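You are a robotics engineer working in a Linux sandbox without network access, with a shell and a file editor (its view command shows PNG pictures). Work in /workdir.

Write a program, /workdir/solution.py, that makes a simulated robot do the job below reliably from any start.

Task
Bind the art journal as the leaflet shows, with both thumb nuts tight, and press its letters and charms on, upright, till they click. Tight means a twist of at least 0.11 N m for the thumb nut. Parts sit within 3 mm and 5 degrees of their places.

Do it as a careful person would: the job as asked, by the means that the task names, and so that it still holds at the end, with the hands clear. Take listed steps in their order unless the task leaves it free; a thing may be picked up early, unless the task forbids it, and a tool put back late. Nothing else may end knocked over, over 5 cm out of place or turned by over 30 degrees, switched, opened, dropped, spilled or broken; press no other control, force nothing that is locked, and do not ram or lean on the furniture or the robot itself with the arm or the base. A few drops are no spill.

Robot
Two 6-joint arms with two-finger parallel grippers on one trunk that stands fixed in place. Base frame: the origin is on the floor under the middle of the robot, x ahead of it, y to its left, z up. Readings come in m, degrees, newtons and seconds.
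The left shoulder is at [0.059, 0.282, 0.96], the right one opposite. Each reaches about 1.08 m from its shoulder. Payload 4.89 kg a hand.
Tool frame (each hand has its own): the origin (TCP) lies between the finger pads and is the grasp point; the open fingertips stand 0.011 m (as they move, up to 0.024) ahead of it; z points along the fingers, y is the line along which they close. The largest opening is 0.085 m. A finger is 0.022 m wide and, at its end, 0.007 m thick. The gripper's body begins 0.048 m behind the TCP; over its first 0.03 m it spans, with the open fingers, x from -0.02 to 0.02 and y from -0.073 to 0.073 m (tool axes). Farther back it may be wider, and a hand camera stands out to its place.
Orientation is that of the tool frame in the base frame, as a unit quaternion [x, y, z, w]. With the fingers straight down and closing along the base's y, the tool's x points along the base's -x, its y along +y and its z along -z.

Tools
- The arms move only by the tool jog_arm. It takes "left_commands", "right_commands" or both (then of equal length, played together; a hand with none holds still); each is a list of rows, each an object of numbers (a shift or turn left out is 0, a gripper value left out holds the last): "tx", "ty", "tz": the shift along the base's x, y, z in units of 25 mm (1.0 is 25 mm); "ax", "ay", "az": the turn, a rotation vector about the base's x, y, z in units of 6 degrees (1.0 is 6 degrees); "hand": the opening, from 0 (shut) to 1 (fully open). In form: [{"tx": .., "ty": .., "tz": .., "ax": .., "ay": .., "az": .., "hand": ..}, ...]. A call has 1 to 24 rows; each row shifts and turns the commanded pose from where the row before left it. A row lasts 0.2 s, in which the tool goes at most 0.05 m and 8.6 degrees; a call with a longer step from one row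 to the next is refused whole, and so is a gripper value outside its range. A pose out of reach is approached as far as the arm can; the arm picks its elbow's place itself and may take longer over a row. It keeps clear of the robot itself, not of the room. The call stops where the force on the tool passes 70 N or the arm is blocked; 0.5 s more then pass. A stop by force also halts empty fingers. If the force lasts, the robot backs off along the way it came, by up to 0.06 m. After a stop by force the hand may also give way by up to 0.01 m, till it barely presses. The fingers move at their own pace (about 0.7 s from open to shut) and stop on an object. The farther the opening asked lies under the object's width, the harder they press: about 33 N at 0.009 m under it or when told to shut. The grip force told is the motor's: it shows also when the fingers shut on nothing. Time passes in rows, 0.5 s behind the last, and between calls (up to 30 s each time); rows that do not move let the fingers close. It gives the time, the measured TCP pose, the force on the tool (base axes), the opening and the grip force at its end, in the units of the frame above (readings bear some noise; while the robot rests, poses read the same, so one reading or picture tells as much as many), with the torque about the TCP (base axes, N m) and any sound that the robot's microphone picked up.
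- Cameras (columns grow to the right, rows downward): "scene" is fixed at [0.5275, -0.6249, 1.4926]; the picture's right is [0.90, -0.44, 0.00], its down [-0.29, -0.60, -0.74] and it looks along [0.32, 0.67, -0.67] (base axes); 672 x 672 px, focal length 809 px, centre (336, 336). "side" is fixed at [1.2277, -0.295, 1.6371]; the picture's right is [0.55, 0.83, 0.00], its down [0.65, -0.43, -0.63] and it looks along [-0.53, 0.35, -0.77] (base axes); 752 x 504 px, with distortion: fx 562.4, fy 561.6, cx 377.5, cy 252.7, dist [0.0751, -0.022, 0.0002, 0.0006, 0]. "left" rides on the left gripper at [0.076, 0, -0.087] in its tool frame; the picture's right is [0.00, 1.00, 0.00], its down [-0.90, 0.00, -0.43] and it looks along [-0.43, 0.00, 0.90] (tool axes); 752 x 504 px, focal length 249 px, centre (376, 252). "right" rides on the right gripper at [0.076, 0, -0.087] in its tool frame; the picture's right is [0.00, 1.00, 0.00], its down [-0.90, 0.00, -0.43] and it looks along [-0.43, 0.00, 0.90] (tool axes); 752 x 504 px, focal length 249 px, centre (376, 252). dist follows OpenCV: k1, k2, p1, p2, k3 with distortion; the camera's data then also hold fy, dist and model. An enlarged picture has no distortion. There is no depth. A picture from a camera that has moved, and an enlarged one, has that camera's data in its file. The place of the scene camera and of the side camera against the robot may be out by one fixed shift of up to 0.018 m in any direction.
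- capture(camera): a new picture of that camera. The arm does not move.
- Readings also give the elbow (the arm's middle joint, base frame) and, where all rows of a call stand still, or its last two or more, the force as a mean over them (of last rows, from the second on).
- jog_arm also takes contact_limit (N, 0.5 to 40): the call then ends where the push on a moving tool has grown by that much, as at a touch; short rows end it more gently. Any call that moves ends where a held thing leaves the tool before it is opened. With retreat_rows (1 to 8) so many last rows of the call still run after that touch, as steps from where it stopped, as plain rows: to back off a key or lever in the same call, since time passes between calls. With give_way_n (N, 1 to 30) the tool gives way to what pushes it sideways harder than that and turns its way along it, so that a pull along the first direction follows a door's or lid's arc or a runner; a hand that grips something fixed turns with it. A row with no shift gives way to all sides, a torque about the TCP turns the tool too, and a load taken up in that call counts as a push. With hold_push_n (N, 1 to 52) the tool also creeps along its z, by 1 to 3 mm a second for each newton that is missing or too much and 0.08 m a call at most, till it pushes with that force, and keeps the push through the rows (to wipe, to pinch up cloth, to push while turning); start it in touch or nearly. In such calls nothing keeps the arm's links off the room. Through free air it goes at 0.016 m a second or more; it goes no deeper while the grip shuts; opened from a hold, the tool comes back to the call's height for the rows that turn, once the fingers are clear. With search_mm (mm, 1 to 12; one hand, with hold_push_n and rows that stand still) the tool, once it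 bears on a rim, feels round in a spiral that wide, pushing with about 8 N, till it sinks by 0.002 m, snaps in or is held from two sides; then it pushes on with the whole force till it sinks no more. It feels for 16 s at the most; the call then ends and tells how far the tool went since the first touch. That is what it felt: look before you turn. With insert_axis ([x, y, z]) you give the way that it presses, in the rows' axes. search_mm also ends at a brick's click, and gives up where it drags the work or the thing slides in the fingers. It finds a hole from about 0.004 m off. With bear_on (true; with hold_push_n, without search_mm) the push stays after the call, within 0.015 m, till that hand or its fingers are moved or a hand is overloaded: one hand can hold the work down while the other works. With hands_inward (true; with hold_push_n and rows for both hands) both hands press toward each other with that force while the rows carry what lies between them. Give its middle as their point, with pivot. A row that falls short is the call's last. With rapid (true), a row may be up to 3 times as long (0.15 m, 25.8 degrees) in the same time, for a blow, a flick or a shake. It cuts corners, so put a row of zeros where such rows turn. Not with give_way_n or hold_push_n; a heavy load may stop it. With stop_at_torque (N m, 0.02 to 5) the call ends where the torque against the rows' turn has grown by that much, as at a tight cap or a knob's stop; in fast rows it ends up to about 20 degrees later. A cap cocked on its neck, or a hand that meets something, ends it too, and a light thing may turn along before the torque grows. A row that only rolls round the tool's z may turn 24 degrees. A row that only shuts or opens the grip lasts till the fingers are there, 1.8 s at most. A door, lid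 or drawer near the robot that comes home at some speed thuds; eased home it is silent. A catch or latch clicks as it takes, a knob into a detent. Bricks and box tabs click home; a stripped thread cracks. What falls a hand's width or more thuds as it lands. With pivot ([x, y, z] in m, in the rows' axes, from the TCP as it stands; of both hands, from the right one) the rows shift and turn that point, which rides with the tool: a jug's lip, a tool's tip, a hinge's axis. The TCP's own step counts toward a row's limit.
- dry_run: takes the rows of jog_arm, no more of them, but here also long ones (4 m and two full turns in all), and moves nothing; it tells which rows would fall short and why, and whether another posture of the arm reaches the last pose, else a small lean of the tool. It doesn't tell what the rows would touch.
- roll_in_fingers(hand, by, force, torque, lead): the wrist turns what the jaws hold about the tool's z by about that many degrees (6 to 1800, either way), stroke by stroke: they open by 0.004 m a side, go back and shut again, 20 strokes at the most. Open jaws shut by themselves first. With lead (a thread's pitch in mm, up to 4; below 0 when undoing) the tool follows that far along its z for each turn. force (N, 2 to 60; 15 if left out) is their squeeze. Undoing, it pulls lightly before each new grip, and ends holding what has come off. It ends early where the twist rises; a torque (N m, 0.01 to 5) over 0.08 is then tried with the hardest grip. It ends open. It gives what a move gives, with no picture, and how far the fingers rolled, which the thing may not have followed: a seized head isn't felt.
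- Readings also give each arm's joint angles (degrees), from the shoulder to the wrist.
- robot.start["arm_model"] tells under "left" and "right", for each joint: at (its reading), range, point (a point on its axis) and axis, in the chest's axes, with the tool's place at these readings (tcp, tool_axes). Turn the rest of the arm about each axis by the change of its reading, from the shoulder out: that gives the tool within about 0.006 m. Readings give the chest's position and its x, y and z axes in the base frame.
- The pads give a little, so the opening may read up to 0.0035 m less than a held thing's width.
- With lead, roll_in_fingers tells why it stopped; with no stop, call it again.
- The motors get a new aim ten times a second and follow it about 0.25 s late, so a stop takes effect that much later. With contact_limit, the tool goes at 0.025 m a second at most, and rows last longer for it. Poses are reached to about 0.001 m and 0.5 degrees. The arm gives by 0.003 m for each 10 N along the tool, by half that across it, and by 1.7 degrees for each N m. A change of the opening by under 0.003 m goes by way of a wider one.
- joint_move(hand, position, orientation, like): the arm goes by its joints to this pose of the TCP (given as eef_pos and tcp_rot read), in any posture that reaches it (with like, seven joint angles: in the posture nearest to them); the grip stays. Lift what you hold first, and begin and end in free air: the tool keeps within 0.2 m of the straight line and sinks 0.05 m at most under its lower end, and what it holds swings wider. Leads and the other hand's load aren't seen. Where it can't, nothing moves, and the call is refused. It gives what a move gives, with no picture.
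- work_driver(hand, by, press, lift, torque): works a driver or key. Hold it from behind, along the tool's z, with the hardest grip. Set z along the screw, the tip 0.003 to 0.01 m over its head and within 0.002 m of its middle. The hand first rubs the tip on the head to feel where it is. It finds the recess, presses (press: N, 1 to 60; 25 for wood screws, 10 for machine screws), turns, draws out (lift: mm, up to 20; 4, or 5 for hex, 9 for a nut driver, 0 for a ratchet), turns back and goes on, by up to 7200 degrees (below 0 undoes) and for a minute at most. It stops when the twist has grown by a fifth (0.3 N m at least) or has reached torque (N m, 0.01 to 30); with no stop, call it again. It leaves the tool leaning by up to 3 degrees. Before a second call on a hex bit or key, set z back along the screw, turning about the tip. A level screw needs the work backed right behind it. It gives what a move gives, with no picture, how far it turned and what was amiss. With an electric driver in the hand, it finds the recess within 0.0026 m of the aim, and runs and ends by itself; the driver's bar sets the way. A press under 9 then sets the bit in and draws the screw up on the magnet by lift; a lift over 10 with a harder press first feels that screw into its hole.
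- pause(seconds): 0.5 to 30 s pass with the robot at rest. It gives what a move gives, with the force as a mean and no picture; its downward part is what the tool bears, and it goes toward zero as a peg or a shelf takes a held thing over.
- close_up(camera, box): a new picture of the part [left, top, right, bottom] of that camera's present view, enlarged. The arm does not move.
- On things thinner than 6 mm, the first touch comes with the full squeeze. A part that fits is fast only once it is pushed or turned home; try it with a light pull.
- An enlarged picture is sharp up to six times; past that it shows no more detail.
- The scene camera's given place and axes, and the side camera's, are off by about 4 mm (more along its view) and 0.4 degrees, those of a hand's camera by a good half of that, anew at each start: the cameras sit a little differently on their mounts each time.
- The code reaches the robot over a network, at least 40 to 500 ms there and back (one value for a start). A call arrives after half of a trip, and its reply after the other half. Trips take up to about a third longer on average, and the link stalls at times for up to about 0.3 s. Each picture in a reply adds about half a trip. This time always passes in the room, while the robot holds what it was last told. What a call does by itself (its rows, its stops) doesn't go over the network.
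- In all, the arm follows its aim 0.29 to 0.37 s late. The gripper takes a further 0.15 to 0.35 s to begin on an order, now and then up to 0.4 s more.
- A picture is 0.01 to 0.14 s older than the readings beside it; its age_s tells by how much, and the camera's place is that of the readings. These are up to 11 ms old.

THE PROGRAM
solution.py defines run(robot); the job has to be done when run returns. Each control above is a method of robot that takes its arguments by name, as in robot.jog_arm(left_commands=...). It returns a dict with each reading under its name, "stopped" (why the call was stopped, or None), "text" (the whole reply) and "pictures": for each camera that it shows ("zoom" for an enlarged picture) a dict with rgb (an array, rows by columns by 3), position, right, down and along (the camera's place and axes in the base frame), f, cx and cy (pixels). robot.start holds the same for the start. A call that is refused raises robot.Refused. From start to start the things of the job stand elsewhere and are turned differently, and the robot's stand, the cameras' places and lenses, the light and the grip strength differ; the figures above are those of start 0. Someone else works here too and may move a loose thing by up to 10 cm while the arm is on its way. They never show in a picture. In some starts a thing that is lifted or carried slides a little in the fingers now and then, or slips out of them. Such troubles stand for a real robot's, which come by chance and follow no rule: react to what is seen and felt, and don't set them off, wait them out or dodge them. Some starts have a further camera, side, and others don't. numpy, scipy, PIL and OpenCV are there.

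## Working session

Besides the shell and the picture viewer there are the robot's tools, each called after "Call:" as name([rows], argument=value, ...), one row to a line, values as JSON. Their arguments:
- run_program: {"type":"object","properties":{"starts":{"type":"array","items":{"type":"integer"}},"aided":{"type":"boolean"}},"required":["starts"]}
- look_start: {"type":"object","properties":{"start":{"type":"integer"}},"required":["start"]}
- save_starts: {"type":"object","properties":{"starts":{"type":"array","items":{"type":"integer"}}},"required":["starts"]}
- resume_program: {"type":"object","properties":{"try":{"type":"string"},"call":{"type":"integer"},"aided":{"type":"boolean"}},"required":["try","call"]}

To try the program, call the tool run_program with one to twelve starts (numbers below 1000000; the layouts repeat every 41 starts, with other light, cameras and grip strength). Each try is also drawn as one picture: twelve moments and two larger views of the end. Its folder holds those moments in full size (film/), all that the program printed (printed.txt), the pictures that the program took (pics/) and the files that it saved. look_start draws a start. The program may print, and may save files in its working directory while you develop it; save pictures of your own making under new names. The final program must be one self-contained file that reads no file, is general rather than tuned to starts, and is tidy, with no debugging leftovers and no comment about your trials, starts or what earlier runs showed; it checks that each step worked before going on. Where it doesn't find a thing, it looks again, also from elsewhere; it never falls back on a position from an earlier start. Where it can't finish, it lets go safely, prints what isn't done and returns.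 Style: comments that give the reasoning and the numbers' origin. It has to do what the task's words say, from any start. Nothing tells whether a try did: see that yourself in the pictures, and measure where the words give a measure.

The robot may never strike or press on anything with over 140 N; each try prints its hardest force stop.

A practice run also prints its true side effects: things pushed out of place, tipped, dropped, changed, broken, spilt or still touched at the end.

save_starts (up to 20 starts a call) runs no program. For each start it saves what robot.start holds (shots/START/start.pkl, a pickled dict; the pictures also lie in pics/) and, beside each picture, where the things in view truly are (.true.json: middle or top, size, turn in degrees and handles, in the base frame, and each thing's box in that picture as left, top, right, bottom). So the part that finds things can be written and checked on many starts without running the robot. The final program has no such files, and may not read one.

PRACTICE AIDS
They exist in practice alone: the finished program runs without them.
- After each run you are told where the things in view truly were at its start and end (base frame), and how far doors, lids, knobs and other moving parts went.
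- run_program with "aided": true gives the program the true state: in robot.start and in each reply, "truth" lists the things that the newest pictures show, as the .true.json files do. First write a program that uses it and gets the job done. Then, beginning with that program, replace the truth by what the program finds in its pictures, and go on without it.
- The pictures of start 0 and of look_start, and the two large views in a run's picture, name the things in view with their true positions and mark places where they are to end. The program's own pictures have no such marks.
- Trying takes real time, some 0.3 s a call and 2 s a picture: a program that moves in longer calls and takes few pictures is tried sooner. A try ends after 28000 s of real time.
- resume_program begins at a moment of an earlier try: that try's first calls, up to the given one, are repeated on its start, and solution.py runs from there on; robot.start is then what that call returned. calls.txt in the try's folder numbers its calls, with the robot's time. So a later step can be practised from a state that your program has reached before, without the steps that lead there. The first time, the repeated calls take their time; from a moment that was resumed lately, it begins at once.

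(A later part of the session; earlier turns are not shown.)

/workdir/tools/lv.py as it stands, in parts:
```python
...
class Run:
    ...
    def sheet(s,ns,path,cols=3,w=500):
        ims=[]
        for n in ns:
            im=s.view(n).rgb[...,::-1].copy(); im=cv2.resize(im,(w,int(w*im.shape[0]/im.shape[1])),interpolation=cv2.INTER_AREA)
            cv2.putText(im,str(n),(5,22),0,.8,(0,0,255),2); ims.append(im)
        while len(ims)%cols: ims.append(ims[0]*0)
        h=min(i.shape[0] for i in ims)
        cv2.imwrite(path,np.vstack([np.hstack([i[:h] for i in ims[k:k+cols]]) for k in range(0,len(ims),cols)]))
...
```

```bash
cd /workdir; cat > /tmp/a.py <<'E'
import sys; sys.path.insert(0,'tools')
import lv,cv2,numpy as np
lv.Run('026_start47').sheet([26,27,28],'/tmp/x1.png',3,620)
lv.Run('026_start48').sheet([32,33,34],'/tmp/x2.png',3,620)
cv2.imwrite('view/s47.png',np.vstack([cv2.imread('/tmp/x1.png'),cv2.imread('/tmp/x2.png')]))
E
OMP_NUM_THREADS=1 python3 /tmp/a.py; cat src/45_kinds.py; sed -n 110,243p src/35_shapes.py
```

```text
# ======================================================================
# What the parts look like
# ======================================================================
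# Sizes and prints (mm) are traced from calibrated pictures. Colours are as
# they show once a picture is balanced so that the mat has its own colour.

MAT, TABLE = (140, 145, 147), (185, 176, 170)
WHITE, PAPER, CREAM, SKY = (224, 224, 224), (224, 219, 207), (224, 211, 173), (203, 224, 235)
TAN, FUR, WALNUT, BRASS = (183, 144, 110), (173, 129, 85), (108, 84, 68), (175, 133, 52)
BLUE, RED, ROSE, GREEN, YELLOW = (72, 100, 164), (173, 76, 76), (193, 72, 78), (85, 150, 95), (220, 185, 80)
USUAL_SIGHT = unit([0.3, 0.2, 1])


def disc(x, y, length, width=None):
    return ellipse(length, width or length, 16) + (x, y)


def within(outline, point):
    return cv2.pointPolygonTest(np.float32(outline), tuple(map(float, point)), False) > 0


class Kind:
    """A sort of part: a flat prism with a print on its face. Its frame lies
    in its middle, with z out of the face and x to the head of the print. A
    part without a print is the same either way up and either way round."""

    def __init__(self, name, outline, height, body, face=None, prints=(), holes=(), count=1, lined=True):
        self.name, self.count, self.outline, self.body = name, count, outline, body
        self.size = np.r_[np.ptp(outline, axis=0), height] * MM
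        self.oval = len(outline) > 4
        self.round = self.oval and abs(self.size[0] - self.size[1]) < MM
        self.plain, self.long = not prints, self.size[0] > 0.06
        self.relief = []      # boxes, in its frame, of what stands on its face
        spacing = 3 if self.long else 1.5
        self.edges = Edges().prism(outline, -height / 2, height / 2, spacing)
        for shape, side in itertools.product(holes, (1, -1)):
            self.edges.rim(shape, side * height / 2, side * EZ)
        for shape, ink in prints if lined else ():
            lines = Edges().rim(shape, height / 2, EZ, spacing).table
            # Shapes of one colour that overlap have no line between them.
            kin = [other for other, same in prints if same == ink and other is not shape]
            self.edges.add([line for line in lines if not any(within(other, line[:2] / MM) for other in kin)])
        self.edge_share = len(self.edges.facing(USUAL_SIGHT)[0]) / len(self.edges.table)
        # Probes: points on the surface, with their normals, the area that
        # each stands for and the colour that belongs there.
        probes, area = [], cv2.contourArea(np.float32(outline))
        for side, number in ((1, 80 if prints else 30), (-1, 30)):
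            pitch = math.sqrt(area / number)
            grid = (np.linspace(-0.5, 0.5, 2 * max(2, round(n / pitch)) + 1)[1::2] * n for n in self.size[:2] / MM)
            points = [point for point in itertools.product(*grid) if within(outline, point)]
            for point in points:
                inks = [ink for shape, ink in prints if within(shape, point)]
                colour = body if side < 0 else inks[-1] if inks else face or body
                amid = side > 0 and lined and bool(prints) and within(0.75 * outline, point)
                if not any(within(shape, point) for shape in holes):
                    probes.append(((*point, side * height / 2), side * EZ, area / len(points), (colour, amid)))
        ring = np.vstack([outline, outline[:1]])
        along = np.r_[0, np.cumsum(np.linalg.norm(np.diff(ring, axis=0), axis=1))]
        for at in (np.arange(20) + 0.5) * along[-1] / 20:
            a, b = ring[np.searchsorted(along, at) - 1:][:2]
            point = [np.interp(at, along, ring[:, k]) for k in (0, 1)]
            probes.append(((*point, 0), (*unit(b - a)[::-1] * (1, -1), 0), along[-1] / 20 * height, (body, False)))
        points, self.normals, self.areas, colours = zip(*probes)
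        self.probes, self.normals, self.areas = np.array(points) * MM, np.array(self.normals), np.array(self.areas)
        self.area = np.maximum(self.normals @ USUAL_SIGHT, 0) @ self.areas
        self.palette = sorted(set(colours))
        self.inks = np.array([self.palette.index(colour) for colour in colours])
        # Its skin: points all over it, closest where fingers meet its sides.
        rim = np.c_[[np.interp(np.arange(0, along[-1], 2.0), along, ring[:, k]) for k in (0, 1)]].T
        self.skin = np.vstack([np.c_[np.vstack([rim, outline]), np.full(len(rim) + len(outline), z)] * MM
                               for z in np.linspace(-height / 2, height / 2, 5)] + [self.probes])
        # Its core: a ring of points 1.5 mm inside it, where no other thing can be.
        self.core = np.c_[rim * (1 - 3 * MM / self.size[:2]), np.zeros(len(rim))] * MM

    def faces(self):
        """The ways in which it can rest."""
        return [turn(EX, 0), turn(EX, 90)] + [turn(EX, -90), turn(EY, 90), turn(EY, -90), turn(EX, 180)] * (not self.plain)

    def turnings(self):
        """Orientations to begin a search from: on each face, at many yaws."""
        if self.long:
            return np.array([turn(EZ, yaw) @ turn(EX, roll) for roll in (0, 45, 90, -45) for yaw in range(0, 180, 6)])
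        return np.array([turn(EZ, yaw) @ face for face in self.faces() for yaw in range(0, 180 if self.plain else 360, 15)])

    def lookalikes(self, pose):
        """Poses in which the part has much the same outline."""
        if not self.plain:
            step = 30 if self.round else 90 if max(self.size) < 0.03 else 180
            return [pose @ Pose(R=turn(EX, flip) @ turn(EZ, yaw)) for flip in (0, 180) for yaw in range(0, 360, step)]
        poses = [Pose(pose.p, least_turn(pose.R[:, 2], EZ * np.sign(pose.R[2, 2])) @ pose.R)]
        poses += [pose @ Pose(R=turn(axis, degrees)) for degrees in (0, -30, 30, 90) for axis in (EX, EY)[:1 + self.round]]
        return poses + [pose @ Pose(EX * shift * MM) for shift in range(-80, 81, 4) if self.long]


class Sheet(Kind):
    """A page or the front cover, with holes along its spine. What it bears on
    its face is given as boxes (x, y, length, width), all 4 mm high."""

    def __init__(self, name, colour, height, paper, relief, overlap):
        super().__init__(name, rectangle(*PAGE_SIZE), height, colour, prints=[(paper, PAPER)],
                         holes=[disc(*post, 6.5) for post in POSTS], lined=False)
        self.edges.relief_from = len(self.edges.table)
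        for x, y, *size in relief:
            self.edges.prism(rectangle(*size) + (x, y), height / 2, height / 2 + 4, 4, creases=False)
            self.relief.append(Box(Pose(np.array([x, y, height / 2 + 2]) * MM), np.r_[size, 4] * MM, name))
        self.edge_share = len(self.edges.facing(USUAL_SIGHT)[0]) / len(self.edges.table)
        self.overlap = overlap * MM     # how far the fingers reach onto it

    def lookalikes(self, pose):
        return [pose @ Pose(R=turn(EX, flip) @ turn(EZ, yaw)) for flip in (0, 180) for yaw in (0, 180)]


def bands(*rows):
    """Book spines, each with its label."""
    return [(rectangle(*size) + (x, (left + right) / 2), ink) for x, left, right, colour in rows
            for size, ink in (((3.5, left - right), colour), ((1.3, 10), WHITE))]


def heart_print():
    t = np.linspace(0, 2 * math.pi, 28, endpoint=False)
    up = 13 * np.cos(t) - 5 * np.cos(2 * t) - 2 * np.cos(3 * t) - np.cos(4 * t)
    return np.c_[up + 2.7, 16 * np.sin(t) ** 3] * 0.475


D_PRINT = [(np.array([(6.9, 6.5), (5.8, 5), (-5.6, 5), (-7, 6.6), (-7.1, -0.9), (-6.2, -3.7), (-4.6, -5.3), (-2.2, -6.2),
                      (0, -6.4), (3, -6.1), (5, -4.9), (6.2, -3.4), (6.9, -1)]), WHITE),
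           (np.array([(5.8, 2), (5.7, 0), (5.1, -1.5), (3.5, -2.6), (0, -3.2), (-2.9, -3), (-4.6, -2.4), (-5.8, -0.9),
                      (-5.9, 2)]), BLUE)]
A_PRINT = [(np.array([(7.2, 1.5), (-5.4, 5.8), (-7, 6.7), (-7, 3.1), (-5.5, 4.4), (-2.4, 3.3), (-2.4, -1), (-5.6, -1.9),
                      (-7, -0.9), (-7, -6.3), (-5.2, -5.2), (7.2, -1.3)]), WHITE),
           (np.array([(4.2, 1.1), (-0.8, -0.5), (-0.8, 2.8)]), RED)]
BEAR_PRINT = [(disc(*blob), FUR) for blob in [(8.8, 0, 14, 15.5), (-5.5, 0, 19, 15)] + [
    (x, side * y, size) for x, y, size in ((14.5, 6, 5.4), (-2.4, 8.3, 6.5), (-13.3, 6.2, 7.6)) for side in (1, -1)]]
POST_HOLES = [disc(x, 0, 6.5) for x, _ in POSTS]

STRIP = Kind("spacer strip", rectangle(150, 18), 4.4, TAN, holes=POST_HOLES, count=5)
BAR = Kind("spine bar", rectangle(150, 18), 7, WALNUT, holes=POST_HOLES)
NUT = Kind("thumb nut", ellipse(16.2, 16.2, 32), 12, BRASS, holes=[disc(0, 0, 5.6)], count=2)
LETTER_D = Kind("letter D", rectangle(22, 20), 10, BLUE, prints=D_PRINT, count=2)
LETTER_A = Kind("letter A", rectangle(22, 20), 10, RED, prints=A_PRINT)
BOOKS = Kind("books charm", rectangle(20, 26), 10, TAN, CREAM,
             bands((5.6, 7, -8.3, ROSE), (1.85, 8.7, -8, BLUE), (-2.05, 7.3, -10, YELLOW), (-5.85, 9.4, -10.4, GREEN)))
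HEART = Kind("heart charm", ellipse(22, 22, 32), 10, WHITE, prints=[(heart_print(), ROSE)])
BEAR = Kind("bear charm", ellipse(50, 40, 48), 10, TAN, SKY, BEAR_PRINT)

# The cover's studs, in the order in which the leaflet fills them.
ORNAMENTS = [(LETTER_D, -50, 10), (LETTER_A, -50, -12), (LETTER_D, -50, -34), (BOOKS, 54, -31), (HEART, 54, 8), (BEAR, 4, -12)]
# The pages in the leaflet's order. The fingers reach well onto a page's
# picture panel, but stay short of the cover's studs.
PAGES = [Sheet(f"{name} page", colour, 2, rectangle(124, 78) + (0, -7), [(0, -7, 124, 78)], 27) for name, colour in (
    ("pink", (235, 183, 198)), ("yellow", (240, 220, 118)), ("green", (164, 203, 155)),
    ("blue", (155, 193, 235)), ("purple", (190, 164, 224)))]
COVER = Sheet("front cover", (78, 72, 78), 4, rectangle(142, 82) + (0, -9), [(x, y, 8, 8) for _, x, y in ORNAMENTS], 16)
# The cover's black outline hardly shows, but its white paper does.
COVER.edges.rim(rectangle(142, 82) + (0, -9), 2, spacing=3)
SHEETS = PAGES + [COVER]
# Those with colours of their own come first, as what is found hides the rest.
SMALL_KINDS = [LETTER_D, LETTER_A, HEART, BAR, STRIP, BEAR, BOOKS, NUT]


class Edges:
    """Points on a shape's edges. Each has its edge's direction, the normals
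    of the two faces that meet there, and whether the edge shows as a crease
    or only as the outline. All lengths are given in mm."""

    def __init__(self):
        self.table = np.zeros((0, 13))
        self.relief_from = None     # the rows from this one on show only from above

    def add(self, rows):
        self.table = np.vstack([self.table, np.reshape(rows, (-1, 13))])

    def line(self, start, end, face_a, face_b, crease, spacing):
        start, end = np.array(start, float), np.array(end, float)
        count = max(1, round(np.linalg.norm(end - start) / spacing))
        self.add([np.r_[(start + part * (end - start)) * MM, unit(end - start), face_a, face_b, crease]
                  for part in (np.arange(count) + 0.5) / count])

    def prism(self, outline, low, high, spacing, creases=True):
        corners = len(outline)
        sides = [np.append(unit((outline[(k + 1) % corners] - outline[k])[::-1] * (1, -1)), 0)
                 for k in range(corners)]
        for k, side in enumerate(sides):
            a, b = outline[k], outline[(k + 1) % corners]
            self.line((*a, high), (*b, high), EZ, side, creases, spacing)
            self.line((*a, low), (*b, low), -EZ, side, creases, spacing)
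            self.line((*a, low), (*a, high), sides[k - 1], side, creases and corners == 4, spacing)
        return self

    def rim(self, outline, z, face=EZ, spacing=np.inf):
        """A closed line that is drawn on, or cut into, a face."""
        for a, b in zip(outline, np.roll(outline, -1, axis=0)):
            self.line((*a, z), (*b, z), face, face, True, spacing)
        return self

    def facing(self, eye):
        """The points and directions that show from an eye in the shape's frame."""
        sight = unit(eye - self.table[:, :3])
        a, b = ((sight * self.table[:, k:k + 3]).sum(1) for k in (6, 9))
        shows = ((a > 0) != (b > 0)) | ((np.minimum(a, b) > 0.2) & (self.table[:, 12] > 0))
        if self.relief_from and eye[2] < 0:
            shows[self.relief_from:] = False
        return self.table[shows, :3], self.table[shows, 3:6]


def edge_evidence(view, points, directions, reach):
    """Looks across each projected edge, as far as reach (m), for the sharpest
    change of colour. Gives the pixels, the normals, pixels per metre, how far
    off (m) the change lies and how plain it is, from 0 to 1."""
    pixels = view.project(points)
    tangent = unit(view.project(points + directions * 0.1 * MM) - pixels)
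    normal = tangent[:, ::-1] * (1, -1)
    scale = view.f / view.pose.local(points)[:, 2]
    span = max(2.0, reach * np.median(scale))
    stride = max(0.5, span / 14)
    steps = np.arange(-math.ceil(span / stride) - 2, math.ceil(span / stride) + 3) * stride
    line = pixels[:, None] + normal[:, None] * steps[:, None]
    ahead, behind = (sample(view.smooth, line + side * tangent[:, None] * max(1.0, stride)).astype(np.float32)
                     for side in (1, -1))
    profile = (ahead + behind) / 2
    # Contrast counts relative to the brightness, and a change along the edge
    # tells of some other line that merely crosses this one.
    level = 40 + profile.mean((1, 2))[:, None]
    across = np.linalg.norm(profile[:, 2:] - profile[:, :-2], axis=2) / level / min(1.0, 2 * stride)
    sideways = np.linalg.norm(ahead - behind, axis=2)[:, 1:-1] / level
    strength = np.maximum(across - 0.5 * sideways, 0)
    inner = strength[:, 1:-1]
    peaks = (inner >= strength[:, :-2]) & (inner >= strength[:, 2:])
    best = np.argmax(np.sqrt(inner) * peaks * np.exp(-0.7 * (steps[2:-2] / span) ** 2), axis=1)
    row = np.arange(len(points))
    before, peak, after = (across[row, best + k] for k in range(3))
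    shift = np.clip(0.5 * (after - before) / np.maximum(2 * peak - before - after, 1e-6), -1, 1)
    plain = np.clip((inner[row, best] - 0.025) / 0.075, 0, 1) * peaks[row, best]
    return pixels, normal, scale, (steps[2:-2][best] + shift * stride) / scale, plain


class Fit:
    """A shape's pose, the share of its visible edges that the pictures bear
    out, and how many edge points showed."""

    def __init__(self, pose, support=0.0, count=0):
        self.pose, self.support, self.count = pose, support, count


def fit_edges(edges, pose, views, reaches=(3, 2, 1.2, 0.7), leeway=None, solids=(), frame=Pose()):
    """Moves the shape till its edges lie on those in the views; the solids
    may hide some of it. Leeway says how far (mm and degrees) it may be from
    the given pose, along and about the axes of a frame that rides on it."""
    start = pose
    leeway = np.array((10, 10, 10, 20, 20, 20) if leeway is None else leeway, float)
    in_frame = np.block([[frame.R.T, frame.R.T @ np.cross(np.eye(3), frame.p).T], [np.zeros((3, 3)), frame.R.T]])
    prior = in_frame.T @ np.diag(np.r_[leeway[:3] * MM, np.radians(leeway[3:])] ** -2) @ in_frame
    for reach in np.array(reaches) * MM:
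        slopes, offsets, plain, grain = [], [], [], []
        for view in views:
            local, directions = edges.facing(pose.local(view.pose.p))
            seen = in_sight(view, pose(local), solids)
            if seen.sum() < 5:
                continue
            local, points = local[seen], pose(local[seen])
            pixels, normal, scale, offset, clear = edge_evidence(view, points, directions[seen] @ pose.R.T, reach)
            # The way, in the shape's axes, in which a point moves across its edge.
            slant = -((pixels - view.centre) / view.f * normal).sum(1)
            way = np.c_[normal, slant] @ view.pose.R.T @ pose.R
            slopes.append(np.c_[way, np.cross(local, way)])
            offsets.append(offset)
            plain.append(clear)
            grain.append(1 / scale)
        if not slopes:
            return Fit(pose)
        slopes, offsets, plain, grain = map(np.concatenate, (slopes, offsets, plain, grain))
        drift, step = pose.offset_from(start), np.zeros(6)
        # Neighbouring points share their errors, so each counts for little.
        noise = 0.3 * MM + grain
        for width in reach * np.array([0.7, 0.5, 0.35, 0.25]):
            weight = plain / (1 + ((offsets - slopes @ step) / np.maximum(width, 0.5 * grain)) ** 2) ** 2 / noise ** 2
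            normal_matrix = slopes.T @ (slopes * weight[:, None]) + prior
            step = np.linalg.solve(normal_matrix, slopes.T @ (weight * offsets) - prior @ drift)
        pose = pose.nudged(step)
    near = np.abs(offsets - slopes @ step) < 0.2 * MM + 0.7 * grain
    return Fit(pose, float(np.mean(plain * near)), len(plain))


def plan_view(view, frame, x_range, y_range, pixel):
    """The picture redrawn on the frame's x-y plane (rows along x, columns
    along y), and the point that each new pixel shows."""
    xs, ys = (np.arange(low, high, pixel) for low, high in (x_range, y_range))
    points = frame(np.stack([*np.meshgrid(xs, ys, indexing="ij"), np.zeros((len(xs), len(ys)))], axis=-1))
    pixels = view.project(points)
    image = sample(view.rgb, pixels)
    image[~view.holds(pixels)] = 0
    return image, points
```

View /workdir/view/s47.png

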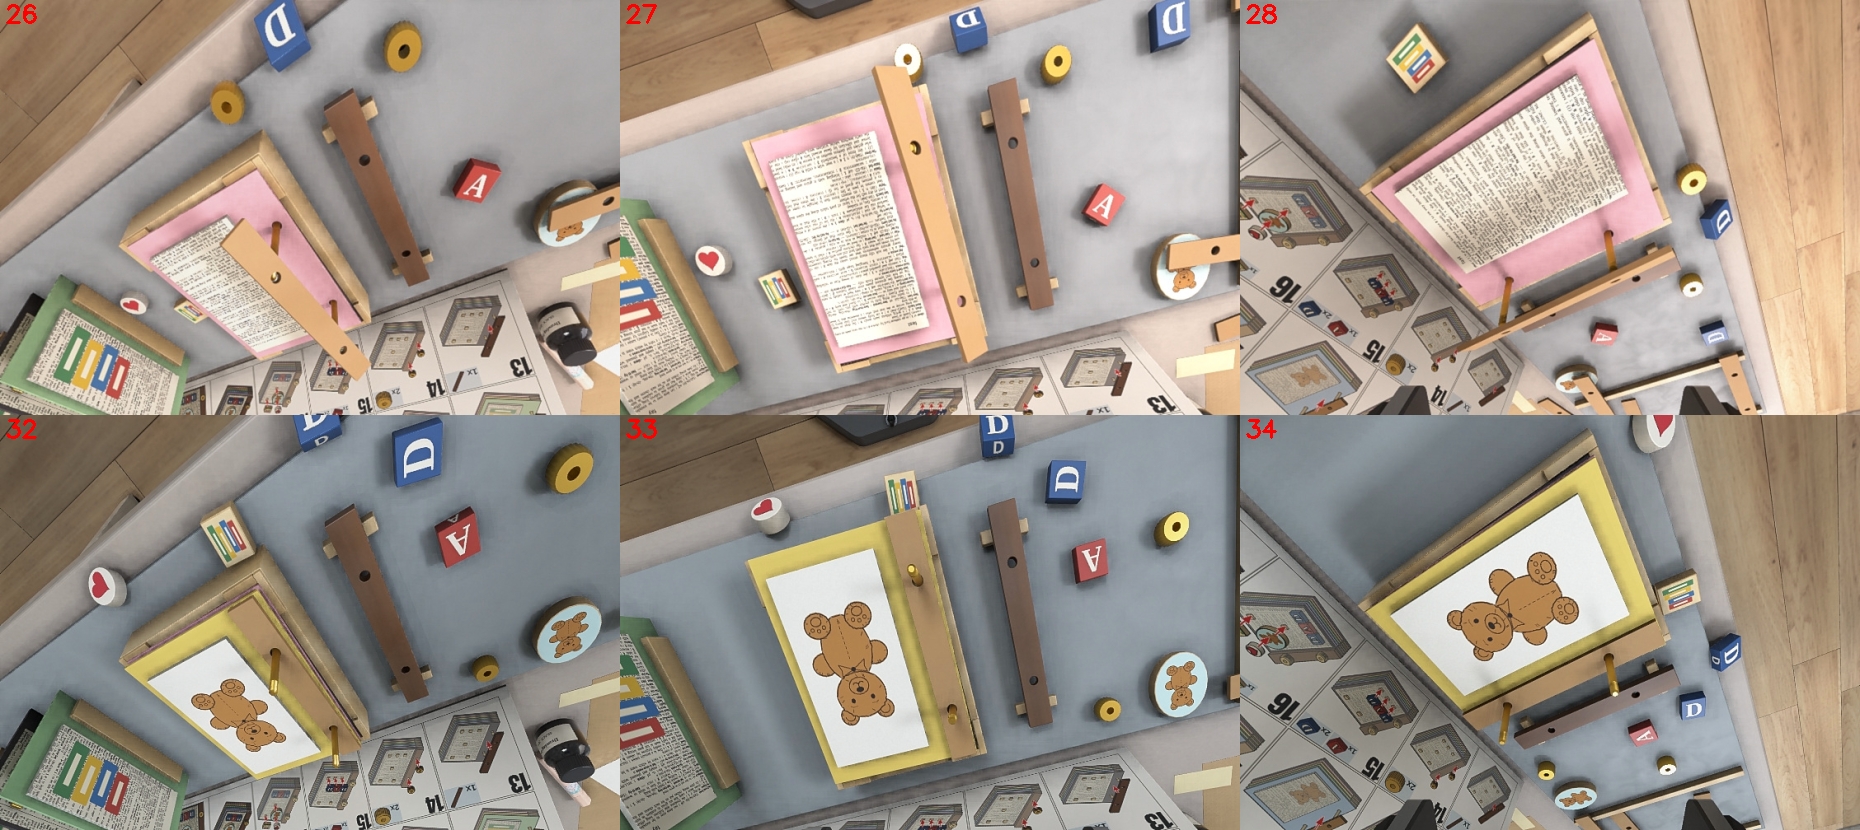

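```bash
cd /workdir; for s in 41 42 37 38 33 43 49 50 51 39; do echo "== $s: $(grep -A8 inspect runs/026_start$s/log.txt | grep ' sheet .*letter' | sed 's/.*\[//; s/\].*//' | awk '{printf "%s ",$3}')"; grep "resists\|strokes\| push .* False\|===== screw\|===== tighten" runs/026_start$s/log.txt | sed 's/ p\[[^]]*\]//; s/  */ /g' | awk '/screw/{p=1} p' | grep -v "w2[0-9]\.\|w40\|push 2 " | sed 's/F\[[^]]*\] //; s/T\[[^,]*,[^,]*, /T/; s/\] w[0-9.]*\//, g/; s/===== \(.....\).*/| \1/; s/^ *[0-9.]* //; s/resists //; s/push [0-9]* False/STOP/; s/ l / /; s/strokes //' | tr '\n' ';' ; echo; done
```

```text
== 41: 76.1 76.8 77.3 
| screw;lean 0 155 -180;STOP T0.02, g37.4 yaw 46;True T0.2, g38.2 yaw 22.3;| screw;lean 0 155 -175;STOP T-0.18, g37.9 yaw -51;True T0.21, g38.3 yaw -86.4;| tight;lean 0 155 -180;True T0.21, g38.0 yaw 135.7;
== 42: 75.9 76.4 78.6 
| screw;lean 0 150 -185;STOP T0.07, g37.2 yaw 49;True T0.19, g37.5 yaw 41.3;| screw;lean 0 150 -180;STOP T-0.02, g37.6 yaw -43;True T0.19, g37.8 yaw -54.3;| tight;lean 0 150 -185;False T0.11, g37.8 yaw 114.3;STOP T-0.13, g38.1 yaw 102;True T0.22, g37.2 yaw 98.4;
== 37: 76.9 77.7 78.3 
| screw;lean 0 160 -170;STOP T-0.13, g36.6 yaw -31;True T0.2, g36.5 yaw -42.8;| screw;lean 0 165 -170;STOP T-0.17, g36.2 yaw 3;True T0.21, g36.8 yaw -26.3;| tight;lean 0 160 -170;False T0.08, g36.3 yaw 124.1;STOP T-0.1, g36.6 yaw 113;True T0.19, g36.7 yaw 107.8;
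== 38: 76.1 76.9 77.7 
| screw;lean 0 160 -175;STOP T-0.12, g21.2 yaw -81;True T0.19, g21.6 yaw -86.5;| screw;lean 0 160 -175;STOP T-0.06, g22.4 yaw -33;True T0.2, g22.2 yaw -36.7;| tight;lean 0 160 -175;False T0.14, g21.6 yaw 124.1;STOP T-0.04, g22.6 yaw -68;True T0.19, g21.4 yaw -76.4;
== 33: 75.2 75.2 75.6 
| screw;lean 0 165 -170;STOP T-0.02, g25.7 yaw -151;True T0.21, g25.8 yaw -153.9;| screw;lean 0 165 -170;STOP T-0.08, g26.0 yaw -118;True T0.23, g25.7 yaw -134.4;| tight;lean 0 165 -170;True T0.19, g25.8 yaw 159.3;
== 43: 75.3 75.4 75.2 
| screw;lean 0 160 -175;STOP T-0.08, g33.1 yaw -116;True T0.22, g33.5 yaw -134.7;| screw;lean 0 160 -175;STOP T-0.04, g32.8 yaw -100;True T0.19, g32.7 yaw -100.9;| tight;lean 0 160 -175;True T0.25, g33.0 yaw 135.1;
== 49: 74.8 74.9 75.1 
| screw;lean 0 155 -180;STOP T-0.13, g44.0 yaw 3;False T0.17, g43.6 yaw -31.8;True T0.19, g44.1 yaw 147.6;| screw;lean 0 155 -180;STOP T-0.07, g43.5 yaw 141;True T0.2, g43.6 yaw 129.7;| tight;lean 0 155 -180;True T0.27, g43.6 yaw 148.1;
== 50: 75.9 75.7 76.2 
| screw;lean 0 155 -180;STOP T-0.12, g30.5 yaw 45;True T0.19, g29.8 yaw 15.2;| screw;lean 0 155 -175;STOP T-0.02, g30.0 yaw 71;True T0.22, g29.8 yaw 70.0;| tight;lean 0 155 -180;True T0.28, g29.9 yaw 149.6;
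== 51: 75.6 75.3 75.7 
| screw;lean 0 145 -190;STOP T-0.16, g26.8 yaw -138;True T0.2, g26.6 yaw -153.1;| screw;lean 0 150 -185;STOP T-0.08, g26.3 yaw -183;True T0.19, g26.5 yaw -188.1;| tight;lean 0 145 -190;True T0.22, g26.7 yaw 113.6;
== 39: 75.8 75.8 75.9 
| screw;lean 0 150 -180;STOP T-0.07, g34.8 yaw -73;True T0.21, g34.1 yaw -75.5;| screw;lean 0 155 -180;STOP T-0.26, g35.1 yaw 124;True T0.2, g34.9 yaw 121.0;| tight;lean 0 150 -180;True T0.35, g35.1 yaw 148.9;
```

```bash
cd /workdir; cat tools/res.py; grep -h "MISHAP" runs/02[56]_start*/log.txt | grep -v "does not lie\|onto the posts" | sed 's/ l p\[.*//; s/  */ /g' | head -0; grep "MISHAP" runs/02[456]_start*/log.txt | grep -v "does not lie\|onto the posts\|get round" | sed 's/ l p\[.*//; s/  */ /g; s/runs.//; s/.log.txt//'; for s in 43 33 51; do grep -B6 "slid too far" runs/026_start$s/log.txt | sed 's/ T\[[^]]*\]//g; s/  */ /g; s/ F\[[^]]*\]//g' | cut -c1-150 | grep -v "confirm\|picked"; done
```

```text
"""rebuild crew and bench in a resumed run"""
import sol, spy, pickle, lv, numpy as np
from sol import *
def resumed(robot,run,n,start):
    st=pickle.load(open(f'/workdir/shots/{start%41}/start.pkl','rb'))
    if 'arm_model' not in robot.start: robot.start['arm_model']=st['arm_model']
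    crew=sol.Crew(robot); r=lv.Run(run); bench=r.bench(n); sn=r.snap(n)
    for a in (crew.left,crew.right):
        a.mount=sn['mounts'][a.name]
        if a.name in sn['loads']: k,p=sn['loads'][a.name]; a.load=Part(lv.KINDS[k],p)
    spy.S['bench']=bench
    return crew,bench
024_start1070: 159.7 MISHAP injected [ -10. -112. 70.] view 29
024_start1070: 240.0 MISHAP injected [ 12. -112. 70.] view 34
024_start11: 127.4 MISHAP the pink page slipped out of the fingers [ 1.4 -93.7 155.8] view 27
024_start21: 488.1 MISHAP the spine bar did not come up with the jaws [ 18.2 -99.3 3.5] view 53
024_start21: 504.9 MISHAP the spine bar is not where it was seen [ 17.1 -94.7 3.5] view 57
024_start21: 1009.1 MISHAP the letter D slipped out of the fingers [ 1.9 128.6 117.1] view 78
024_start21: 1082.3 MISHAP the right arm finds no clear way [ 50.2 -32. 106.7] view 88
024_start22: 853.5 MISHAP the left arm finds no clear way [ 0. 44. 114.1] view 84
024_start22: 1254.9 MISHAP the letter D did not come up with the jaws [-85.6 369.8 5. ] view 101
024_start40: 1018.5 MISHAP the letter A is not where it was seen [ 88.1 -114.9 5. ] view 77
024_start40: 1117.4 MISHAP the books charm is not where it was seen [ 18.3 -365.3 27.7] view 93
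024_start40: 1208.9 MISHAP the heart charm has slid too far in the fingers [53.1 7.6 79.5] view 110
024_start5: 165.4 MISHAP there is no way to take hold of the thumb nut [91.4 47.1 5.4] view 36
024_start5: 954.7 MISHAP there is no way to take hold of the thumb nut [90.5 47.2 7.9] view 96
024_start5: 1018.5 MISHAP there is no way to take hold of the thumb nut [91.5 46.7 6. ] view 107
024_start5: 1082.3 MISHAP there is no way to take hold of the thumb nut [91.3 47.1 6.4] view 118
024_start5: 1146.4 MISHAP there is no way to take hold of the thumb nut [90. 47.7 9. ] view 129
024_start5: 1210.7 MISHAP there is no way to take hold of the thumb nut [91.3 46.7 6. ] view 140
024_start5: 1275.1 MISHAP there is no way to take hold of the thumb nut [91.6 47. 6. ] view 151
024_start5: 1339.6 MISHAP there is no way to take hold of the thumb nut [90.7 47.7 8.1] view 162
025_start26: 802.6 MISHAP the letter D has slid too far in the fingers [-50.7 10.3 79.3] view 60
025_start26: 986.5 MISHAP the bear charm slipped out of the fingers [ 15.2 98.6 119.1] view 78
025_start30: 773.9 MISHAP the letter A did not come up with the jaws [-27.7 160.4 4.8] view 65
025_start32: 190.4 MISHAP the spacer strip did not come up with the jaws [-42.3 175.6 2.2] view 30
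025_start32: 994.2 MISHAP the spine bar slipped out of the fingers [-0.9 43.4 92.7] view 107
025_start32: 1072.3 MISHAP the spine bar slipped out of the fingers [ -4.2 123.1 90.6] view 118
025_start33: 298.2 MISHAP the blue page slipped out of the fingers [ -78.5 -200.4 165.1] view 36
025_start34: 646.3 MISHAP the spacer strip did not come up with the jaws [ 65.6 421.6 -6.8] view 66
025_start34: 670.8 MISHAP the spacer strip slipped out of the fingers [ 59.7 427.9 20.1] view 70
026_start33: 741.8 MISHAP the letter D has slid too far in the fingers [-51.1 10.5 79.1] view 62
026_start37: 379.3 MISHAP the spacer strip did not come up with the jaws [ 0.5 325.1 10.2] view 39
026_start39: 813.9 MISHAP the letter D did not come up with the jaws [-112.1 -8.3 2.2] view 73
026_start39: 979.9 MISHAP the bear charm slipped out of the fingers [ 20.5 160.7 120.1] view 91
026_start43: 413.5 MISHAP the spacer strip is not where it was seen [-19.8 220.2 1.3] view 48
026_start43: 845.1 MISHAP the letter D has slid too far in the fingers [-52. -33.5 79.2] view 73
026_start43: 884.4 MISHAP the letter D has slid too far in the fingers [-52. -33.5 79.2] view 78
026_start47: 138.6 MISHAP the spacer strip slipped out of the fingers [ 1.1 43.9 92.5] view 25
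026_start48: 231.3 MISHAP the spacer strip slipped out of the fingers [ 0.2 44. 88.9] view 31
026_start50: 346.5 MISHAP the spacer strip slipped out of the fingers [-19.5 340.4 21.3] view 43
026_start50: 919.6 MISHAP the heart charm has slid too far in the fingers [52.8 6.2 79. ] view 81
026_start51: 759.9 MISHAP the letter D has slid too far in the fingers [-51.2 10.7 79.1] view 67
 826.5 pick letter D [-111.5 95.1 1.1] y15.7 t30.3 s0.75 m0.59 -> l D c38 yaw-74 lean30 o32 in[ 3. 0. 23.1]
 836.0 grip l p[-122.8 93.1 21.4] w23.0/32.7
 841.1 load [71] moved 3.7 [ 0.6 0.6 -2.5] [2.1 4.5 0.1] letter D [-50.5 -33. 87.6] y-1.1 t4.7 s0.56 m0.52
 845.1 load [72, 73] moved 1.1 [-0.1 -0.1 0.1] [ 3.8 0.2 -2.4] letter D [-50.6 -32.4 87.4] y1.3 t7.3 s0.58 m0.57
 845.1 MISHAP the letter D has slid too far in the fingers [-52. -33.5 79.2] view 73 l p[-51.2 -35.5 108.2] w23.0/32.6 r p[ -54.9 -202.2 154.3] w84.7/
--
 868.3 letter D [ -29.7 -110.1 5. ] y88.2 t0.0 s0.84 m0.52
 868.3 pick letter D [ -29.7 -110.1 5. ] y88.2 t0.0 s0.84 m0.52 -> l D c20 yaw-2 lean6 o33 in[ 3. 0. 21.5]
 878.6 grip l p[ -25.7 -112.9 25.6] w22.3/33.1
 884.4 load [78] moved 1.8 [ 0.3 0.5 -1.5] [1.1 0.5 0. ] letter D [-52.2 -32.8 86.7] y-1.1 t1.2 s0.76 m0.56
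 884.4 MISHAP the letter D has slid too far in the fingers [-52. -33.5 79.2] view 78 l p[-52.7 -36.8 105.9] w22.3/32.8 r p[-277.2 -559.6 269.9] w84.7/
 727.2 ===== press_ornament ['letter D', -50, 10] real 1760
 727.2 pick letter D [ 14.3 214.3 5. ] y0.8 t0.0 s0.79 m0.57 -> l D c9 yaw-89 lean0 o32 in[ 0. 0. 21.]
 736.4 grip l p[ 14.4 214.5 24.7] w22.1/26.1
 741.8 load [62] moved 1.3 [ 0.5 0.5 -0.6] [-1.9 0.6 -0. ] letter D [-51.7 10.9 86.1] y-1.0 t1.8 s0.80 m0.50
 741.8 MISHAP the letter D has slid too far in the fingers [-51.1 10.5 79.1] view 62 l p[-52.1 10.9 105.2] w22.1/26.3 r p[-277.3 -610.9 269.3] w11.7/0
 747.0 ===== press_ornament ['letter D', -50, 10] real 1936
 747.0 pick letter D [-110.6 -72.3 2.9] y66.6 t31.3 s0.82 m0.68 -> l D c21 yaw-23 lean32 o32 in[ 0. 0. 21.2]
 754.4 grip l p[-123.3 -73.7 19.9] w22.6/26.5
 759.9 load [67] moved 2.9 [ 0.7 0.2 -1.8] [1.3 4.9 0.1] letter D [-51.4 10.4 87.3] y-1.2 t4.6 s0.81 m0.51
 759.9 MISHAP the letter D has slid too far in the fingers [-51.2 10.7 79.1] view 67 l p[-51.6 9.9 106.1] w22.6/27.1 r p[-228.3 -409.4 269.8] w12.1/0.
```

```bash
cd /workdir; wc -l src/*
```

```text
   193 src/10_core.py
   203 src/20_arm.py
    88 src/30_calib.py
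   243 src/35_shapes.py
   130 src/40_bench.py
   158 src/45_kinds.py
   382 src/48_finder.py
    83 src/50_motion.py
   204 src/55_survey.py
   222 src/60_grasping.py
   322 src/65_handling.py
   423 src/70_fitting.py
    76 src/80_job.py
  2727 total
```

```bash
cd /workdir; cat src/80_job.py
```

```text
# ======================================================================
# The job
# ======================================================================

def leaflet_steps():
    """The steps in the leaflet's order: a name, a function and its details."""
    for sheet, strip in zip(SHEETS, [STRIP] * len(PAGES) + [BAR]):
        yield f"the {sheet.name}", bind_sheet, sheet
        yield f"the {strip.name} on the {sheet.name}", lay_strip, strip
    yield "the near thumb nut", screw_nut, POSTS[0]
    yield "the far thumb nut", screw_nut, POSTS[1]
    # The second nut presses the stack down further, which may ease the first.
    yield "tightening the near thumb nut again", tighten, POSTS[0]
    yield "measuring the cover's studs", measure_cover
    for ornament in ORNAMENTS:
        yield f"the {ornament[0].name}", press_ornament, *ornament
    yield "the last check", inspect


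def empty_hand(arm, bench):
    """Lays down what the hand holds and takes it up out of the work. Gives
    the place of what it laid down, if anything."""
    if arm.load:
        park(arm.other, bench)
        if arm.load.kind in SHEETS:
            return lay_aside(arm, bench)
        rise(arm, bench)
        return set_down(arm, bench)
    if clearance(arm.spheres(), [arm.pose], bench.solids())[0] < 0.01:
        back_off(arm)
    return None


def recover(crew, bench, mishap):
    """Frees the hands and sees how things lie where the mishap was."""
    points = [empty_hand(arm, bench) for arm in (crew.left, crew.right)]
    points = [point for point in points if point is not None] or [mishap.point]
    for point in points:
        look_round(crew, bench, point, 0.14)


def persist(crew, bench, step, *details):
    """Does a step of the job, beginning it anew after each mishap."""
    mishap = None
    for _ in range(8):
        try:
            if mishap:
                recover(crew, bench, mishap)
            return step(crew, bench, *details)
        except Mishap as latest:
            print(f"Trying again: {latest}.")
            mishap = latest
    raise Trouble(str(mishap))


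def clear_hands(crew, bench):
    for arm in (crew.left, crew.right):
        try:
            empty_hand(arm, bench)
            park(arm, bench)
        except (Trouble, Mishap) as trouble:
            print(f"The {arm.name} hand stays where it is: {trouble}.")


def run(robot):
    crew, bench, to_do = Crew(robot), None, list(leaflet_steps())
    try:
        bench = survey(crew)
        while to_do:
            persist(crew, bench, *to_do[0][1:])
            to_do.pop(0)
        print("The journal is bound, and its letters and charms are on.")
    except Exception as trouble:    # whatever it is, the hands must let go safely
        print(f"Stopped: {trouble}. Not done: {', '.join(step[0] for step in to_do)}.")
    if bench:
        clear_hands(crew, bench)
```

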